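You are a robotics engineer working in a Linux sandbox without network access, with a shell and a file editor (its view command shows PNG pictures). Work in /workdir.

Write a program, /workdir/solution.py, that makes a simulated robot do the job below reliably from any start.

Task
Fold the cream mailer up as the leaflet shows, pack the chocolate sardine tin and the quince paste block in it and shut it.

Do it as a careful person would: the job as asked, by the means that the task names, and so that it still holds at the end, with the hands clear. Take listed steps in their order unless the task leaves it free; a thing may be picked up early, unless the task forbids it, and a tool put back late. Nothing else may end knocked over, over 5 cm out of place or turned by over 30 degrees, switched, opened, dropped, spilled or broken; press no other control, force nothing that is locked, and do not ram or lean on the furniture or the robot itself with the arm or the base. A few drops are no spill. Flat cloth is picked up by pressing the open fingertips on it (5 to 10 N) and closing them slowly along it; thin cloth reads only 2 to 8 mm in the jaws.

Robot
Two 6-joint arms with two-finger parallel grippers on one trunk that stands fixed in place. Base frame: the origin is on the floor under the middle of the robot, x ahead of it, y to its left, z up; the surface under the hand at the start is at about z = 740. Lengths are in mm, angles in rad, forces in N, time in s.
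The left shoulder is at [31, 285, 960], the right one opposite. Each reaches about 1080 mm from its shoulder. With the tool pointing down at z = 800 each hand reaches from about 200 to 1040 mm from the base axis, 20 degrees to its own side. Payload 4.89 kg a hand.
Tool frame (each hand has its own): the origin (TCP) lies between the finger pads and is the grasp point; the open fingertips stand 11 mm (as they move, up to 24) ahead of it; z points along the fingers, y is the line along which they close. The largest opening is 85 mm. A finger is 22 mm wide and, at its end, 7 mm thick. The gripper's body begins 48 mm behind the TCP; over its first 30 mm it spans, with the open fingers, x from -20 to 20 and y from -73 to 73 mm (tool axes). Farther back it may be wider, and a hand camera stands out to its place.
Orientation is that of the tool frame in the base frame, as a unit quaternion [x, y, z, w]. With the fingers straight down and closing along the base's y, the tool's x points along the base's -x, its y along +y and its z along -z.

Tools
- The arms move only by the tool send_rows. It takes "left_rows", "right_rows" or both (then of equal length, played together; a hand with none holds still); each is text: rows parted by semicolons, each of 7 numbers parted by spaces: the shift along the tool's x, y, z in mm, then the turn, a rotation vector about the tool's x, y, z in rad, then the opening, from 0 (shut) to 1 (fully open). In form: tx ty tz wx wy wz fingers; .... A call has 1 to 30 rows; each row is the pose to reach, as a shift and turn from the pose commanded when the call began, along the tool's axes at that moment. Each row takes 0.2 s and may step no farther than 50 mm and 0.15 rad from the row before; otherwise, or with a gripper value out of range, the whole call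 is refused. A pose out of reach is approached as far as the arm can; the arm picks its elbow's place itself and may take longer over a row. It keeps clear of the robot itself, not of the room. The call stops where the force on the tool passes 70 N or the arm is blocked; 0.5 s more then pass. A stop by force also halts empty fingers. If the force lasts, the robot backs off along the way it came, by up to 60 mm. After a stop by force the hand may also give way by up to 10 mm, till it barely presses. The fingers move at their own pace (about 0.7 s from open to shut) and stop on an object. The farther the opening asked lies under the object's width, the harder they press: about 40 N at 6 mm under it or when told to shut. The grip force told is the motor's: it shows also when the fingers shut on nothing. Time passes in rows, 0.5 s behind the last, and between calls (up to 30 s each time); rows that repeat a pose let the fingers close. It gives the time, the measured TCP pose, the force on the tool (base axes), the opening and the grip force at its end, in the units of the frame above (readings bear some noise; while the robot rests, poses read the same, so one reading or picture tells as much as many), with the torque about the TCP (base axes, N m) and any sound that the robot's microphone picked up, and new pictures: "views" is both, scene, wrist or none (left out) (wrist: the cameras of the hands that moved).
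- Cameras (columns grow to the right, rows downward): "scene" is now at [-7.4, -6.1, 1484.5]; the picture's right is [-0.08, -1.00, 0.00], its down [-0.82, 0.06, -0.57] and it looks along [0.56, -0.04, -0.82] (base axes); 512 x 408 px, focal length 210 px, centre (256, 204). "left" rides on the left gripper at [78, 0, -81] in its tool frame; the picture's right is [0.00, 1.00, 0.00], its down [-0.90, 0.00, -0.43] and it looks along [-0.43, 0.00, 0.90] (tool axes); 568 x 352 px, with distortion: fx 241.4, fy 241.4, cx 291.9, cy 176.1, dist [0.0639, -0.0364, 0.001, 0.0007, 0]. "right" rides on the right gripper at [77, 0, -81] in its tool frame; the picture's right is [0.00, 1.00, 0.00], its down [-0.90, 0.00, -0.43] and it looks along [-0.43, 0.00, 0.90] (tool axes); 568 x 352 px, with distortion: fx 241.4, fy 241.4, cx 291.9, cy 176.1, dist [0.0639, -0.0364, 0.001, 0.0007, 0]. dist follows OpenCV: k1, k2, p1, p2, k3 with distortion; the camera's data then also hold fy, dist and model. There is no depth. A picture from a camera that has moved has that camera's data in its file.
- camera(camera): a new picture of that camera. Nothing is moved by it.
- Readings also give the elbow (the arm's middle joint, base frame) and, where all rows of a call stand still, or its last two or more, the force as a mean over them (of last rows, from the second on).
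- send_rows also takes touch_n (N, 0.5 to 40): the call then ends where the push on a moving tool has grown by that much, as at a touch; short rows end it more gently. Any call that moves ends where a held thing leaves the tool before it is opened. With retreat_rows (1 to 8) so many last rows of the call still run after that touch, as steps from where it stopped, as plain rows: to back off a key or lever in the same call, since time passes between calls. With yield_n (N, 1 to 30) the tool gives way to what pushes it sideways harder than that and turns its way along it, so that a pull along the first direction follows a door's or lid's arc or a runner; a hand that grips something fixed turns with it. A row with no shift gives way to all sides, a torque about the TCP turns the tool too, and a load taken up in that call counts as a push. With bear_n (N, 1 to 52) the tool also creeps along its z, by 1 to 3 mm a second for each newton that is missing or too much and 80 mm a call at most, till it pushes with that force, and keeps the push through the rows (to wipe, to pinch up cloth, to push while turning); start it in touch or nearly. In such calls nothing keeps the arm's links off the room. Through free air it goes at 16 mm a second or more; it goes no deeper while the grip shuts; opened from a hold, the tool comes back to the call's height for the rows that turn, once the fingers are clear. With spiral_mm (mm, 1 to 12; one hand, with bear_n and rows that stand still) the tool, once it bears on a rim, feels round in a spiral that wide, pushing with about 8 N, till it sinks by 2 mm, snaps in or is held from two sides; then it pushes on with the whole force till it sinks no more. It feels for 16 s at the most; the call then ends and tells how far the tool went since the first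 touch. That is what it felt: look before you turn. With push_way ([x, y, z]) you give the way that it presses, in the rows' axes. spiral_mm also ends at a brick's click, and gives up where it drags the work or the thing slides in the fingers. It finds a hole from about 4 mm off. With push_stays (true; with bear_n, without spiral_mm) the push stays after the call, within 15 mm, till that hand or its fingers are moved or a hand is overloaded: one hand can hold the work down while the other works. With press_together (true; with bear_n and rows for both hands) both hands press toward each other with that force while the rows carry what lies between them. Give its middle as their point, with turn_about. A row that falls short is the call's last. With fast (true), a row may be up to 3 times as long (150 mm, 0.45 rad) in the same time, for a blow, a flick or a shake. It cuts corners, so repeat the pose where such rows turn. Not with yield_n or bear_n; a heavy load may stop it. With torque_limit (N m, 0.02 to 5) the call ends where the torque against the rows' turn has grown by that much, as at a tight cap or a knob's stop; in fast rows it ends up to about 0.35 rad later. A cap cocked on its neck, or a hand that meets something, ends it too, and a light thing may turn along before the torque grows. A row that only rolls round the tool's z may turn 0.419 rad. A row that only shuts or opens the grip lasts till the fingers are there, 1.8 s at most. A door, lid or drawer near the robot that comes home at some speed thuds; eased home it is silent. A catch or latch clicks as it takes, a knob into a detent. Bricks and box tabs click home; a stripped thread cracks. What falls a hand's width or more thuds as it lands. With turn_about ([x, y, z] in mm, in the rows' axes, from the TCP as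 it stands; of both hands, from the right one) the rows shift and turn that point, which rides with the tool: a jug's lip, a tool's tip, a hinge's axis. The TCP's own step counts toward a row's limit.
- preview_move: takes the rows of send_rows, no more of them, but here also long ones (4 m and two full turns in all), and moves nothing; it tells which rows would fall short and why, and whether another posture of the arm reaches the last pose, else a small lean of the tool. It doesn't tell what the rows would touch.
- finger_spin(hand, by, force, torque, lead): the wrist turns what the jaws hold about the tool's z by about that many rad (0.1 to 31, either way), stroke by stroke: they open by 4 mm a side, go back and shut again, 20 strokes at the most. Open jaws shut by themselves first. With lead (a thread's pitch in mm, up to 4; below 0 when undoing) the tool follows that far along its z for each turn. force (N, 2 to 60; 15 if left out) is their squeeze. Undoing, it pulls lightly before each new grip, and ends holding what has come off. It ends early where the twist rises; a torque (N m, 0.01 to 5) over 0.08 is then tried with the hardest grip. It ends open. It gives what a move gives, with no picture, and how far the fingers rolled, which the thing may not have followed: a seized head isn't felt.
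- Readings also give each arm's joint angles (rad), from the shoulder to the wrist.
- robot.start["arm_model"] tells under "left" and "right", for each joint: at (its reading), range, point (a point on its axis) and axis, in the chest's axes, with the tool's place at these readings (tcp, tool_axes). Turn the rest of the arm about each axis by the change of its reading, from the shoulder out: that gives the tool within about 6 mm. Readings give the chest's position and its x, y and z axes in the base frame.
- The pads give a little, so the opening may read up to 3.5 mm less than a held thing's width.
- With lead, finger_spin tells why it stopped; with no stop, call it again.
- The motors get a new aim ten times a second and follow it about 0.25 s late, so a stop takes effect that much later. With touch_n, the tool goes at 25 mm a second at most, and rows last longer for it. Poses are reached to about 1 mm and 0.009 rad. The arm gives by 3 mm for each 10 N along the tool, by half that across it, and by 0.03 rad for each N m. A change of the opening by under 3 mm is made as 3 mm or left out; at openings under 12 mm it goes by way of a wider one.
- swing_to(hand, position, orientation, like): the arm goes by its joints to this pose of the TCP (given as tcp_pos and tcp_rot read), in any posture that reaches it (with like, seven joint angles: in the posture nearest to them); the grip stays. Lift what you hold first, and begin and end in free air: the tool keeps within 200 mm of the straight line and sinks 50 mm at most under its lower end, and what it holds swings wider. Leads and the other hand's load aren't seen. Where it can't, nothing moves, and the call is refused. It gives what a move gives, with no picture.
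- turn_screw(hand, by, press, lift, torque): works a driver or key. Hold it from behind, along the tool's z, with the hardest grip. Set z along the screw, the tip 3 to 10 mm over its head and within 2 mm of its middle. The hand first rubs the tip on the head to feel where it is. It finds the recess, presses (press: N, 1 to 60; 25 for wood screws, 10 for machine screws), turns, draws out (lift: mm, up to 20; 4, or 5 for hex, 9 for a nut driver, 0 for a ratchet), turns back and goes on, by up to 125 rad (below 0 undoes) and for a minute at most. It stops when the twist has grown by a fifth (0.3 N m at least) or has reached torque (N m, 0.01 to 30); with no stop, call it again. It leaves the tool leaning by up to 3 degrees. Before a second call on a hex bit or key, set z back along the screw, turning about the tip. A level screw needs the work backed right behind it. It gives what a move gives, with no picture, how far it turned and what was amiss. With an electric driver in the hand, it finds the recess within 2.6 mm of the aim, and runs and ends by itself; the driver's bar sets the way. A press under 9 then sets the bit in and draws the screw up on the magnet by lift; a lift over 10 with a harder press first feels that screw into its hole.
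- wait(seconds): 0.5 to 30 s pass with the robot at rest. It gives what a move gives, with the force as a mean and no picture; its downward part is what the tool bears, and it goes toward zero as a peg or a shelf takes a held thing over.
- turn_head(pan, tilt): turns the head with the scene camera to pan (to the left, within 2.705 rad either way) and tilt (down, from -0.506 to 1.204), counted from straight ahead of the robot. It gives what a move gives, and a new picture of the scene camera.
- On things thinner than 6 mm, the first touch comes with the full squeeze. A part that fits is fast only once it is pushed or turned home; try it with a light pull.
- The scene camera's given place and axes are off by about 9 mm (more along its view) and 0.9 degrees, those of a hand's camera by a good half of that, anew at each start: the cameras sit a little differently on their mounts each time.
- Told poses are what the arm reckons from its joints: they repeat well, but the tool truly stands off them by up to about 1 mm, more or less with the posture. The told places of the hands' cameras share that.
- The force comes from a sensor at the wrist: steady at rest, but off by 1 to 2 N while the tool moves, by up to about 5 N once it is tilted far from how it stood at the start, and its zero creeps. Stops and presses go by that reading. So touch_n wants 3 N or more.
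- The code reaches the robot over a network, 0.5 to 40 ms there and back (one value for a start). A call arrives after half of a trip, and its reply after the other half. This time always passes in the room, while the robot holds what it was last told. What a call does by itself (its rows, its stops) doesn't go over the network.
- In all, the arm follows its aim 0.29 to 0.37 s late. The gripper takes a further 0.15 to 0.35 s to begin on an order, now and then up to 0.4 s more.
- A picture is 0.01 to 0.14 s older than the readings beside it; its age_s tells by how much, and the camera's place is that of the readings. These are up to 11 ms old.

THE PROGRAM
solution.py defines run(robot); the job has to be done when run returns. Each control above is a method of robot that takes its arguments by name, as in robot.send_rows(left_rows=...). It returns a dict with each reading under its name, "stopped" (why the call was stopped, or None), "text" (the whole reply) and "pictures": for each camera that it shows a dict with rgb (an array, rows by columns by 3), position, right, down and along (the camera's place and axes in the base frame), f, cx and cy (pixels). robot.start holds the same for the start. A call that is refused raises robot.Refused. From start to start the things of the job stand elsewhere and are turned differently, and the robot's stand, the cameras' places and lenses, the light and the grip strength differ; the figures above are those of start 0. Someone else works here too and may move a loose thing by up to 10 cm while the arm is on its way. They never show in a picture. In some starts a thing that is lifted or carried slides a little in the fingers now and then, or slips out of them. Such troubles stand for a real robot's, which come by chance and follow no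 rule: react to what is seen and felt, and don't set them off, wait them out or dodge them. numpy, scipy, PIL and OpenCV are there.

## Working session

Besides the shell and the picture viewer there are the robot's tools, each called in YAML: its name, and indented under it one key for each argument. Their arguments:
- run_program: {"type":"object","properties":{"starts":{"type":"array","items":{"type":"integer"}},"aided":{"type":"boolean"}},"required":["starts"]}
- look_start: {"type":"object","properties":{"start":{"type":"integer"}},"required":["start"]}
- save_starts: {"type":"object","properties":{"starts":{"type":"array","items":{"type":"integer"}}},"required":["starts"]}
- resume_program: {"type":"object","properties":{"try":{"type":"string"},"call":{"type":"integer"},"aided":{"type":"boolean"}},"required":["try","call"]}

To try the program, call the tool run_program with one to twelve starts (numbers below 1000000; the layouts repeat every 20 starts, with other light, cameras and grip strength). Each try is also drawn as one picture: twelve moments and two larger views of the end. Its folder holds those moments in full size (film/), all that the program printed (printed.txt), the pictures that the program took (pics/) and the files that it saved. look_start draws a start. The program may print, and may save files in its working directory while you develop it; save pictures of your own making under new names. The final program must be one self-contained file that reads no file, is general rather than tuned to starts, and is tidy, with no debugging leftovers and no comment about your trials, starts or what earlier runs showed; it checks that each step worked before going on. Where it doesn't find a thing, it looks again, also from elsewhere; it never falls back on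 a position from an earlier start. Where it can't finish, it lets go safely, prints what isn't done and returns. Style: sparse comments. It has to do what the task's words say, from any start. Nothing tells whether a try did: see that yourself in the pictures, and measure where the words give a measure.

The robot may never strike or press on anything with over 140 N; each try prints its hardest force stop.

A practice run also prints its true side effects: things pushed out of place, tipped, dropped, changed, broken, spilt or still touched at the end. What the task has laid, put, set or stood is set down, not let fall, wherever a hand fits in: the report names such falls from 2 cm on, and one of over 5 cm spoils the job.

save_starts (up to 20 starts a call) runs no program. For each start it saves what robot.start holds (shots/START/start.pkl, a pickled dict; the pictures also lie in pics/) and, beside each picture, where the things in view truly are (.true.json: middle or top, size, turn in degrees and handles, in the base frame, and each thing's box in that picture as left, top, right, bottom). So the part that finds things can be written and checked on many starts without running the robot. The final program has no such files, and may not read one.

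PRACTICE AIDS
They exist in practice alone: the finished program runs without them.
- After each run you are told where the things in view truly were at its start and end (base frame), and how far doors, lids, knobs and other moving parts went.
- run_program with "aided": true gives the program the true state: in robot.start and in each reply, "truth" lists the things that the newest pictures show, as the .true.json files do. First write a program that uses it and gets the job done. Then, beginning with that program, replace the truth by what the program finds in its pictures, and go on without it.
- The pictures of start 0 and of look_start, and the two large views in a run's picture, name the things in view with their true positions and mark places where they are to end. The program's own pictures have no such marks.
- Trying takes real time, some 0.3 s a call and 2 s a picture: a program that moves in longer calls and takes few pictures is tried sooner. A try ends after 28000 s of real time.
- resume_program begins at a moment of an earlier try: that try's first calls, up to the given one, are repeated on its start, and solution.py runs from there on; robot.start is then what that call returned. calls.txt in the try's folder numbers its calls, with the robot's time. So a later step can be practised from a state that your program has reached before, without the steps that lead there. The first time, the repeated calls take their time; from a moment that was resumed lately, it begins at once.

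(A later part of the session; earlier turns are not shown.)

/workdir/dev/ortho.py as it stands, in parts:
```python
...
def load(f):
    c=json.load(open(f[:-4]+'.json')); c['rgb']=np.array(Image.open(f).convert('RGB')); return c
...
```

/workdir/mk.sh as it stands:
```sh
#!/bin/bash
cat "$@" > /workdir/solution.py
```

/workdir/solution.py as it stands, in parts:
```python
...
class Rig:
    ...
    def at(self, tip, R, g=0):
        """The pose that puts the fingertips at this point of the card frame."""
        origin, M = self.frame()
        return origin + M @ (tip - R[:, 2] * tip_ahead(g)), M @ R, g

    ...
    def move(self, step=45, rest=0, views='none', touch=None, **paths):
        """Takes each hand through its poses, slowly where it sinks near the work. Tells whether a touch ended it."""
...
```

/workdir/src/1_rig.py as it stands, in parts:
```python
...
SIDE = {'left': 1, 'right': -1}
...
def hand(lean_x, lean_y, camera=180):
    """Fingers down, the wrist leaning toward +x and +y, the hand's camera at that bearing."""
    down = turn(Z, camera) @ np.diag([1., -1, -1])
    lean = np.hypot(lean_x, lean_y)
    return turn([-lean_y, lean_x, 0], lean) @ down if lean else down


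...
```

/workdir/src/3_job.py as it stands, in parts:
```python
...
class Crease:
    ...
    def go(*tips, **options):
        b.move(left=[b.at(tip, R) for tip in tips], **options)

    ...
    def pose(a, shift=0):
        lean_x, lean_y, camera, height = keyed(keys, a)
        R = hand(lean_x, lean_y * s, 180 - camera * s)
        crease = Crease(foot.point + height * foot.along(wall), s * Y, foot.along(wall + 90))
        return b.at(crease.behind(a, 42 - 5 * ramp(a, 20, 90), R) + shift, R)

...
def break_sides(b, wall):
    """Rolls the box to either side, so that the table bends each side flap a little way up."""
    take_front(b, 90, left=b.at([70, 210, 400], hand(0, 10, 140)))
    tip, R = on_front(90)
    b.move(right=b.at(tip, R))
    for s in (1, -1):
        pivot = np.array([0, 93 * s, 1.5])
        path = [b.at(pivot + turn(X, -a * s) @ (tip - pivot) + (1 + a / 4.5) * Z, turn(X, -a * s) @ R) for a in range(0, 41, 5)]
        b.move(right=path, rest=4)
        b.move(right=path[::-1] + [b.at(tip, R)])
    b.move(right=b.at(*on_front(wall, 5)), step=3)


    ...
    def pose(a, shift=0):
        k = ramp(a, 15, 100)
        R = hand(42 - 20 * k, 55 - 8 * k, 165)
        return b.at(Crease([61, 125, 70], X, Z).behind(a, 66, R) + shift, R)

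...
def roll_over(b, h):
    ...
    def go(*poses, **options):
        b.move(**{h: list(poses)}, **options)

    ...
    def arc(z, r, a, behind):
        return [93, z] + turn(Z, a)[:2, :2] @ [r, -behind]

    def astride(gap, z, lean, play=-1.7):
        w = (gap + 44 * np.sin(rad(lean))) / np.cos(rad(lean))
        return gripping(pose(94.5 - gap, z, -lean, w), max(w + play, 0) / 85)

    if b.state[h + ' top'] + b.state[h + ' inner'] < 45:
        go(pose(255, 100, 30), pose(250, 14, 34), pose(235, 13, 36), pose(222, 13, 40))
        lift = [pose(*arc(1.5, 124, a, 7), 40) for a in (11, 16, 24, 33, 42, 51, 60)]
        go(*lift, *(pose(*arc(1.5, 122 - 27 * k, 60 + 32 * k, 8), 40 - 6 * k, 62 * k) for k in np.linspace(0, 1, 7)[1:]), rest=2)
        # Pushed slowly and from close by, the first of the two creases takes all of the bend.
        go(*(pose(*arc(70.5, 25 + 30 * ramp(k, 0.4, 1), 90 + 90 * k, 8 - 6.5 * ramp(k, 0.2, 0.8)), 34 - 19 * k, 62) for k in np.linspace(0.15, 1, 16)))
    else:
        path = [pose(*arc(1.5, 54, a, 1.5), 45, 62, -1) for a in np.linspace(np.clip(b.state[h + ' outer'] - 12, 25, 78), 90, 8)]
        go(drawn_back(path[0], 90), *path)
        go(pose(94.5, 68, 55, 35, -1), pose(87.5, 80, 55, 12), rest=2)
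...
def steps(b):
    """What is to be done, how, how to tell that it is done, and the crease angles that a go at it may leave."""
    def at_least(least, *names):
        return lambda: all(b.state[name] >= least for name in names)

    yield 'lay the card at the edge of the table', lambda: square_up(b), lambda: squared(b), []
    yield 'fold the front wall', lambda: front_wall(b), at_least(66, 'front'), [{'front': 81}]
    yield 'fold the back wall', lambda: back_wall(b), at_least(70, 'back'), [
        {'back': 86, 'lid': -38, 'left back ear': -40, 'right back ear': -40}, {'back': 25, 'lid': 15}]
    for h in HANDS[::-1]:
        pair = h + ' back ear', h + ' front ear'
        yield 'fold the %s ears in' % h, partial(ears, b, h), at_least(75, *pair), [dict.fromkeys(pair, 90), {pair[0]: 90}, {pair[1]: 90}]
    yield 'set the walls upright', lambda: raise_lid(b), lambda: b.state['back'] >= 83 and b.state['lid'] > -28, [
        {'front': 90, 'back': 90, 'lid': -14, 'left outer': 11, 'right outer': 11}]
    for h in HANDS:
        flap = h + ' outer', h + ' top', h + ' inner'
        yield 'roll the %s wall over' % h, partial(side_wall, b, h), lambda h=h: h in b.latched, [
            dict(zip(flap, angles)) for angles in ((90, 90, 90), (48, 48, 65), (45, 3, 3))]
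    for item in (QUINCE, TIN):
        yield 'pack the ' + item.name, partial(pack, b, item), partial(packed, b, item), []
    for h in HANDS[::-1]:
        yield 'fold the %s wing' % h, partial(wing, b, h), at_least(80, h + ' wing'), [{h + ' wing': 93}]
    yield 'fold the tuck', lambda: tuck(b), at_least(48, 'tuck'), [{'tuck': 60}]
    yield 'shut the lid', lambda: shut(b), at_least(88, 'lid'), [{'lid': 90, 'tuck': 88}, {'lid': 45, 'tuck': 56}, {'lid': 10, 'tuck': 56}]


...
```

```bash
cd /workdir && cat dev/res.py; cat nt.sh; grep -E "^L[5-8] " runs/070_start1010/notes.txt; awk '/^L6 /,/^L7 /' runs/070_start1010/notes.txt | cut -c1-140; awk '/^L6 /,/^L7 /' runs/061_start227/notes.txt | grep break_sides | cut -c1-160
```

```text
UNTIL = 3
SHIFT = {0: (-50, 80, 12), 1: (0, -70, 0)}
#!/bin/bash
# nt.sh run first last : compact notes
awk -v a=$2 -v b=$3 '{n=substr($1,2)+0; if(n>=a&&n<=b)print}' runs/$1/notes.txt | sed -E 's/\.[0-9]([] ])/\1/g; s/ t0//' | sed -E "${4:-s/zzz//}"
L5 #76 189s fold-right-ears m[0.72] front=70 back=82 rfe=87 rbe=91
L6 #93 242s fold-left-ears m[0.72] front=82 back=73 lfe=93 lbe=89
L7 #110 290s set-walls-upright m[0.73] back=92 lid=-16 lo=13 ro=12
L8 #141 347s roll-left-wall m[0.72] 
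L6 #93 242s fold-left-ears m[0.72] front=82 back=73 lfe=93 lbe=89
#94 251s approach:626 L[70.2 210.4 400.4] w0 F[-0 -1 -0] R[-75.0 -56.0 109.9] w43 F[1 -0 -1]
#95 254s pinch:662 R[-64.0 -24.9 34.8] w3 F[1 -1 -0]
#96 256s take_front:684 R[-58.6 -24.7 34.9] w3 F[-1 -1 11]
#97 257s break_sides:910 R[-58.6 -24.6 34.9] w3 F[0 -0 -0]
#98 260s break_sides:914 R[-59.1 24.6 113.4] w3 F[-0 -1 1]
#99 263s break_sides:915 R[-58.9 -24.5 35.4] w3 F[0 -0 -0]
#100 266s break_sides:914 R[-58.8 -62.6 81.0] w3 F[2 -0 -2]
#101 269s break_sides:915 R[-59.1 -24.9 35.7] w3 F[1 -1 1]
#102 270s break_sides:916 R[-58.6 -24.8 35.8] w3 F[-1 -2 11]
#103 274s raise_lid:927 L[127.9 124.4 72.1] w0 F[1 0 -1]
#104 277s raise_lid:928 L[55.6 124.9 137.8] w0 F[2 0 -2]
#105 280s raise_lid:929 
#106 282s raise_lid:930 L[125.0 124.2 91.5] w0 F[0 -0 -1]
#107 285s raise_lid:931 L[29.9 220.2 190.7] w0 F[0 -1 -1]
#108 286s unpinch:669 R[-59.1 -25.1 36.0] w34 F[1 -0 -1]
#109 288s unpinch:670 R[-58.9 -55.0 110.8] w34 F[1 0 -1]
#110 290s look:583 L[-10.3 140.1 300.5] w85 F[-0 -1 -0] R[-9.8 -140.1 300.1] w85 F[1 -1 -0]
L7 #110 290s set-walls-upright m[0.73] back=92 lid=-16 lo=13 ro=12
#85 240s break_sides:896 R[-59.9 -24.9 35.2] w3 F[-1 -0 0] M[-0.6 1.4 -0.2] t0 front=90
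#86 243s break_sides:900 R[-60.2 24.8 113.7] w3 F[-0 -0 0] M[-0.8 23.4 -0.0] t40 front=90 lo=32 lt=4
#87 246s break_sides:901 R[-59.4 -25.0 35.9] w3 F[-0 0 -1] M[-0.4 2.2 -0.0] t0 front=90 lo=12 lt=4
#88 249s break_sides:900 R[-59.3 -62.4 81.2] w3 F[-2 -2 -0] M[0.2 -19.6 -0.0] t40 front=90 lo=12 lt=4 ro=31 rt=5
#89 252s break_sides:901 R[-59.9 -24.8 36.3] w3 F[-1 1 1] M[-0.8 2.4 -0.0] t0 front=90 lo=12 lt=4 ro=12
#90 253s break_sides:902 R[-58.8 -24.5 36.1] w3 F[-4 -1 14] M[-0.4 2.6 -0.0] t0 front=91 lo=12 lt=4 ro=12
```

```bash
cd /workdir && cp solution.py dev/final_candidate2.py && python3 - <<'E'
s=open('src/3_job.py').read()
s=s.replace("""        b.move(right=path, rest=4)
        b.move(right=path[::-1] + [b.at(tip, R)])""","""        b.move(right=path, rest=18)
        b.move(right=path[::-1] + [b.at(tip, R)])""")
s=s.replace("go(pose(255, 100, 30), pose(250, 14, 34), pose(235, 13, 36), pose(222, 13, 40))","go(pose(255, 100, 30), pose(250, 13, 34), pose(235, 11, 36), pose(222, 12, 40))")
s=s.replace("'left outer': 11, 'right outer': 11","'left outer': 14, 'right outer': 14")
open('src/3_job.py','w').write(s)
E
cp runs/070_start1010/look_06.pkl dev/l1010_06.pkl
echo "RESUME = ('/workdir/dev/l1010_06.pkl', 5, 8)" > dev/res.py; ./mk.sh src/*.py dev/res.py dev/hook.py; diff dev/final_candidate2.py solution.py | head -20
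```

```text
914c914
<         b.move(right=path, rest=4)
---
>         b.move(right=path, rest=18)
958c958
<         go(pose(255, 100, 30), pose(250, 14, 34), pose(235, 13, 36), pose(222, 13, 40))
---
>         go(pose(255, 100, 30), pose(250, 13, 34), pose(235, 11, 36), pose(222, 12, 40))
1244c1244
<         {'front': 90, 'back': 90, 'lid': -14, 'left outer': 11, 'right outer': 11}]
---
>         {'front': 90, 'back': 90, 'lid': -14, 'left outer': 14, 'right outer': 14}]
1281a1282,1419
> RESUME = ('/workdir/dev/l1010_06.pkl', 5, 8)
> 
> 
> # ---- development only
> import pickle, time, sys
> RESUME = globals().get('RESUME')
> NAMES = {'front': 'front wall', 'back': 'back wall', 'lid': 'lid', 'tuck': 'tuck flap'}
```

resume_program:
  try: "070_start1010"
  call: 93
  aided: true

```text
start 1010: the program ran to its end; ended at 401 s after 76 calls; force stops 0; side effects: none; picture: runs/071_start1010/film.png
truly, at the start (base frame, mm): cream mailer middle [426.0, 219.0, 741.0], turned -70.0 degrees; chocolate sardine tin middle [570.0, -73.0, 758.0], turned 35.0 degrees; cream mailer inside top [430.0, 220.0, 743.0], turned -70.0 degrees; quince paste block middle [630.0, -145.0, 758.0], turned 42.0 degrees; order board middle [600.0, -109.0, 744.0], turned 39.0 degrees; cream mailer left lid wing middle [565.0, 383.0, 741.0], turned to 0.0 degrees (shut 90.0, open 0.0); cream mailer tuck flap middle [684.0, 311.0, 741.0], turned to -0.0 degrees (shut 90.0, open 0.0); cream mailer lid middle [601.0, 281.0, 741.0], turned to -0.0 degrees (shut 90.0, open 0.0); leaflet middle [865.0, 282.0, 873.0], turned -90.0 degrees; cream mailer right inner wall middle [494.0, 28.0, 741.0], turned to 0.0 degrees (shut 90.0, open 0.0); cream mailer left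 back ear middle [474.0, 360.0, 741.0], turned to 0.0 degrees (shut 90.0, open 0.0); cream mailer back wall middle [515.0, 250.0, 741.0], turned to -0.0 degrees (shut 90.0, open 0.0); cream mailer right wall top middle [482.0, 63.0, 741.0], turned to 0.0 degrees (shut 90.0, open 0.0); cream mailer right lid wing middle [637.0, 180.0, 741.0], turned to 0.0 degrees (shut 90.0, open 0.0); cream mailer right outer wall middle [469.0, 98.0, 741.0], turned to -0.0 degrees (shut 90.0, open 0.0); cream mailer right back ear middle [552.0, 140.0, 741.0], turned to 0.0 degrees (shut 90.0, open 0.0)
truly, at the end (base frame, mm): cream mailer middle [384.0, 234.0, 741.0], turned -84.0 degrees; chocolate sardine tin middle [570.0, -73.0, 758.0], turned 35.0 degrees; cream mailer inside top [388.0, 235.0, 743.0], turned -84.0 degrees; quince paste block middle [630.0, -145.0, 758.0], turned 42.0 degrees; cream mailer tuck flap middle [479.0, 244.0, 951.0], turned to -0.0 degrees (shut 90.0, open 0.0); cream mailer right lid wing middle [467.0, 134.0, 866.0], turned to -0.0 degrees (shut 90.0, open 0.0); cream mailer left lid wing middle [445.0, 349.0, 866.0], turned to 1.3 degrees (shut 90.0, open 0.0); cream mailer right wall top middle [393.0, 145.0, 810.0], turned to 93.6 degrees (shut 90.0, open 0.0); cream mailer left wall top middle [375.0, 324.0, 810.0], turned to 93.9 degrees (shut 90.0, open 0.0); cream mailer lid middle [457.0, 242.0, 866.0], turned to -14.9 degrees (shut 90.0, open 0.0); cream mailer right outer wall middle [393.0, 141.0, 776.0], turned to 89.6 degrees (shut 90.0, open 0.0); cream mailer left outer wall middle [375.0, 327.0, 776.0], turned to 89.6 degrees (shut 90.0, open 0.0); cream mailer right inner wall middle [392.0, 148.0, 776.0], turned to 85.8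 degrees (shut 90.0, open 0.0); cream mailer left inner wall middle [375.0, 320.0, 776.0], turned to 85.5 degrees (shut 90.0, open 0.0); cream mailer left front ear middle [342.0, 321.0, 775.0], turned to 89.6 degrees (shut 90.0, open 0.0); cream mailer right front ear middle [360.0, 141.0, 775.0], turned to 89.5 degrees (shut 90.0, open 0.0)
truly, parts that move: cream mailer left lid wing turns from 90 (shut) to 0 (open) degrees: 0 at the start, 0 to 9.6 on the way, 1.3 at the end; cream mailer tuck flap turns from 90 (shut) to 0 (open) degrees: -0 at the start, -0 to -0 on the way, -0 at the end; cream mailer lid turns from 90 (shut) to 0 (open) degrees: -0 at the start, -69.6 to 42.8 on the way, -14.9 at the end; cream mailer right inner wall turns from 90 (shut) to 0 (open) degrees: 0 at the start, 0 to 105.8 on the way, 85.8 at the end; cream mailer left back ear turns from 90 (shut) to 0 (open) degrees: 0 at the start, -72.6 to 152.6 on the way, 89.5 at the end; cream mailer back wall turns from 90 (shut) to 0 (open) degrees: -0 at the start, -0 to 159.5 on the way, 90.3 at the end; cream mailer right wall top turns from 90 (shut) to 0 (open) degrees: 0 at the start, 0 to 99.2 on the way, 93.6 at the end; cream mailer right lid wing turns from 90 (shut) to 0 (open) degrees: 0 at the start, 0 to 0 on the way, -0 at the end
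L1 #110 289s set-walls-upright m[0.73] back=92 lid=-16 lo=14 ro=14 err[0.2 0.0 0.4]
real 811
```

```bash
cd /workdir && cut -c1-150 runs/071_start1010/notes.txt | grep -E "break_sides|roll_over:9(58|60)|^L|click"; python3 - <<'E'
import pickle
for k in (1,2):
    d=pickle.load(open('/workdir/runs/071_start1010/look_%02d.pkl'%k,'rb'))
    print([(round(d['truth'][h+' outer'],1),round(float(d['rig']['state'][h+' outer']),1)) for h in ('left','right')])
E
```

```text
#97 250s break_sides:910 R[-58.5 -24.5 35.1] w3 F[1 -1 0] M[0.1 0.9 0.1] t0 front=90
#98 256s break_sides:914 R[-58.9 25.1 113.5] w3 F[0 -1 1] M[-1.9 23.1 -0.1] t40 front=90 lo=32 lt=4
#99 259s break_sides:915 R[-58.8 -25.0 35.4] w3 F[1 0 -0] M[0.1 1.3 -0.0] t0 front=90 lo=14 lt=4
#100 265s break_sides:914 R[-59.1 -62.8 80.9] w3 F[2 -0 -2] M[1.3 -21.1 0.2] t40 front=90 lo=14 lt=4 ro=31 rt=5
#101 268s break_sides:915 R[-59.4 -24.9 36.0] w3 F[1 -0 2] M[-0.7 1.5 0.3] t0 front=90 lo=14 lt=4 ro=14
#102 269s break_sides:916 R[-58.4 -24.8 35.8] w3 F[-1 -2 11] M[-0.5 1.5 0.3] t0 front=91 lo=14 lt=4 ro=13
L1 #110 289s set-walls-upright m[0.73] back=92 lid=-16 lo=14 ro=14 err[0.2 0.0 0.4]
#114 302s roll_over:958 L[-0.2 222.3 13.2] w0 F[1 1 -0] M[0.2 1.0 -0.1] t0 front=88 f87.5 b90.4
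#115 306s roll_over:960 L[-0.1 123.3 80.2] w62 F[1 0 -0] M[0.4 0.8 -0.2] t0 front=88 lo=89 lt=6 li=5 f87.5 b90.3
#127 327s roll_over:974 L[0.3 94.3 19.9] w17 F[-3 2 14] M[0.4 1.0 -0.1] t0 front=87 lo=90 lt=80 li=101 f87.3 b90.3 | heard: click, click
L2 #138 342s roll-left-wall m[0.71]  err[-1.1 -0.9 0.8]
#144 360s roll_over:958 R[-0.2 -221.7 12.1] w0 F[2 -1 -2] M[1.0 0.7 -0.7] t0 li=86 f89.3 b90.3
#145 363s roll_over:960 R[-0.8 -123.4 80.0] w62 F[2 -1 -1] M[1.4 0.7 -0.6] t0 li=86 ro=88 rt=6 ri=5 f89.3 b90.3
#159 386s roll_over:974 R[-0.3 -94.2 20.4] w20 F[-3 -1 13] M[1.3 0.1 -0.3] t0 li=86 ro=90 rt=81 ri=99 f89.3 b90.3 | heard: click, click
L3 #169 400s roll-right-wall m[0.67]  err[-1.2 0.2 0.3]
[(13.7, 14.3), (12.5, 13.6)]
[(89.6, 90.0), (12.3, 13.6)]
```

```bash
cd /workdir && ./mk.sh src/*.py && awk 'length>130{print FILENAME":"FNR": "$0}' src/*.py
```

```text
src/1_rig.py:140:             n = next((i for i, row in enumerate(rows[:30]) if any(np.linalg.norm(rotation(self.aim[h], row[h])) > 2.6 for h in paths)), 30)
src/3_job.py:56:         _, match, state = max((locate(b.views, {**b.state, **o}, loose, reach) for o in (*outcomes, {})), key=lambda r: r[0] * r[1])
src/3_job.py:190:     flaps = np.array([(x, -y, 0) for x in (-56, -28, 0, 28, 56) for y in (170, 205, 238)] + [(x, -144, 0) for x in (-110, 110, 178, 213)])
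src/3_job.py:200:     left = next((d for d in range(0, 70, 10) if all(room(k, d) > min(room(0, 0) - 3 + 45 * k, 40) for k in np.linspace(0, 1, 9))), 70)
src/3_job.py:204:         return {h: [b.at(spot[h] + [9 * off, 7 * s * off, z + level[h]], hand(0, 0)) for off, z in stations] for h, s in SIDE.items()}
src/3_job.py:325: BACK_EAR = [(-78, 46, 30, 20, 26), (-45, 38, 48, 5, 24), (-15, 28, 52, 15, 24), (25, 9, 48, 30, 24), (90, 2, 36, 30, 26), (160, -7, 34, 15, 26)]
src/3_job.py:326: FRONT_EAR = {'left': [(-45, 17, 20, 30, 48), (0, 16, 30, 30, 36), (35, 13, 31, 25, 29), (90, 6, 30, 15, 27), (135, 6, 34, 5, 27), (160, 12, 36, 0, 26)],
src/3_job.py:327:              'right': [(-45, -3, 28, 20, 28), (0, -5, 36, 20, 20), (35, -3, 36, 20, 20), (90, 4, 34, 15, 24), (135, 6, 34, 5, 27), (160, 12, 36, 0, 26)]}
src/3_job.py:430:         go(*(pose(*arc(70.5, 25 + 30 * ramp(k, 0.4, 1), 90 + 90 * k, 8 - 6.5 * ramp(k, 0.2, 0.8)), 34 - 19 * k, 62) for k in np.linspace(0.15, 1, 16)))
src/3_job.py:651:         return b.at(crease.point + 38 * crease.along(b.state['tuck']) + abs(under) @ [13, 0, 29] * under + shift, hand(0, -45, 270))
src/3_job.py:710:         yield 'fold the %s ears in' % h, partial(ears, b, h), at_least(75, *pair), [dict.fromkeys(pair, 90), {pair[0]: 90}, {pair[1]: 90}]
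src/3_job.py:722:     yield 'shut the lid', lambda: shut(b), at_least(88, 'lid'), [{'lid': 90, 'tuck': 88}, {'lid': 45, 'tuck': 56}, {'lid': 10, 'tuck': 56}]
```

```bash
cd /workdir && cp solution.py dev/before_wrap.py && python3 - <<'E'
def rep(f,pairs):
    s=open(f).read()
    for a,b in pairs:
        assert s.count(a)==1,a
        s=s.replace(a,b)
    open(f,'w').write(s)
rep('src/1_rig.py',[("enumerate(rows[:30]) if any(","enumerate(rows[:30])\n                      if any(")])
rep('src/3_job.py',[
("for o in (*outcomes, {})), key=lambda","for o in (*outcomes, {})),\n                              key=lambda"),
("for y in (170, 205, 238)] + [(x, -144","for y in (170, 205, 238)]\n                     + [(x, -144"),
("for d in range(0, 70, 10) if all(","for d in range(0, 70, 10)\n                 if all("),
("for off, z in stations] for h, s in SIDE.items()}","for off, z in stations]\n                for h, s in SIDE.items()}"),
("(-15, 28, 52, 15, 24), (25,","(-15, 28, 52, 15, 24),\n            (25,"),
("(35, 13, 31, 25, 29), (90,","(35, 13, 31, 25, 29),\n                      (90,"),
("(35, -3, 36, 20, 20), (90,","(35, -3, 36, 20, 20),\n                       (90,"),
("34 - 19 * k, 62) for k in","34 - 19 * k, 62)\n             for k in"),
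("* under + shift, hand(0, -45, 270))","* under + shift,\n                    hand(0, -45, 270))"),
("at_least(75, *pair), [dict","at_least(75, *pair), [\n            dict"),
("at_least(88, 'lid'), [{","at_least(88, 'lid'), [\n        {"),
])
E
./mk.sh src/*.py && python3 -c "
import ast
print(ast.dump(ast.parse(open('solution.py').read()))==ast.dump(ast.parse(open('dev/before_wrap.py').read())))" && cp solution.py dev/final_candidate3.py && grep -nE "open\(|pickle|truth|print\(" solution.py | grep -v lid_open; md5sum solution.py
```

```text
True
1293:        print('Not done: %s. (%s)' % ('; '.join(step[0] for step in left), failure))
25c4190b756089dcd122388d7e24372f  solution.py
```

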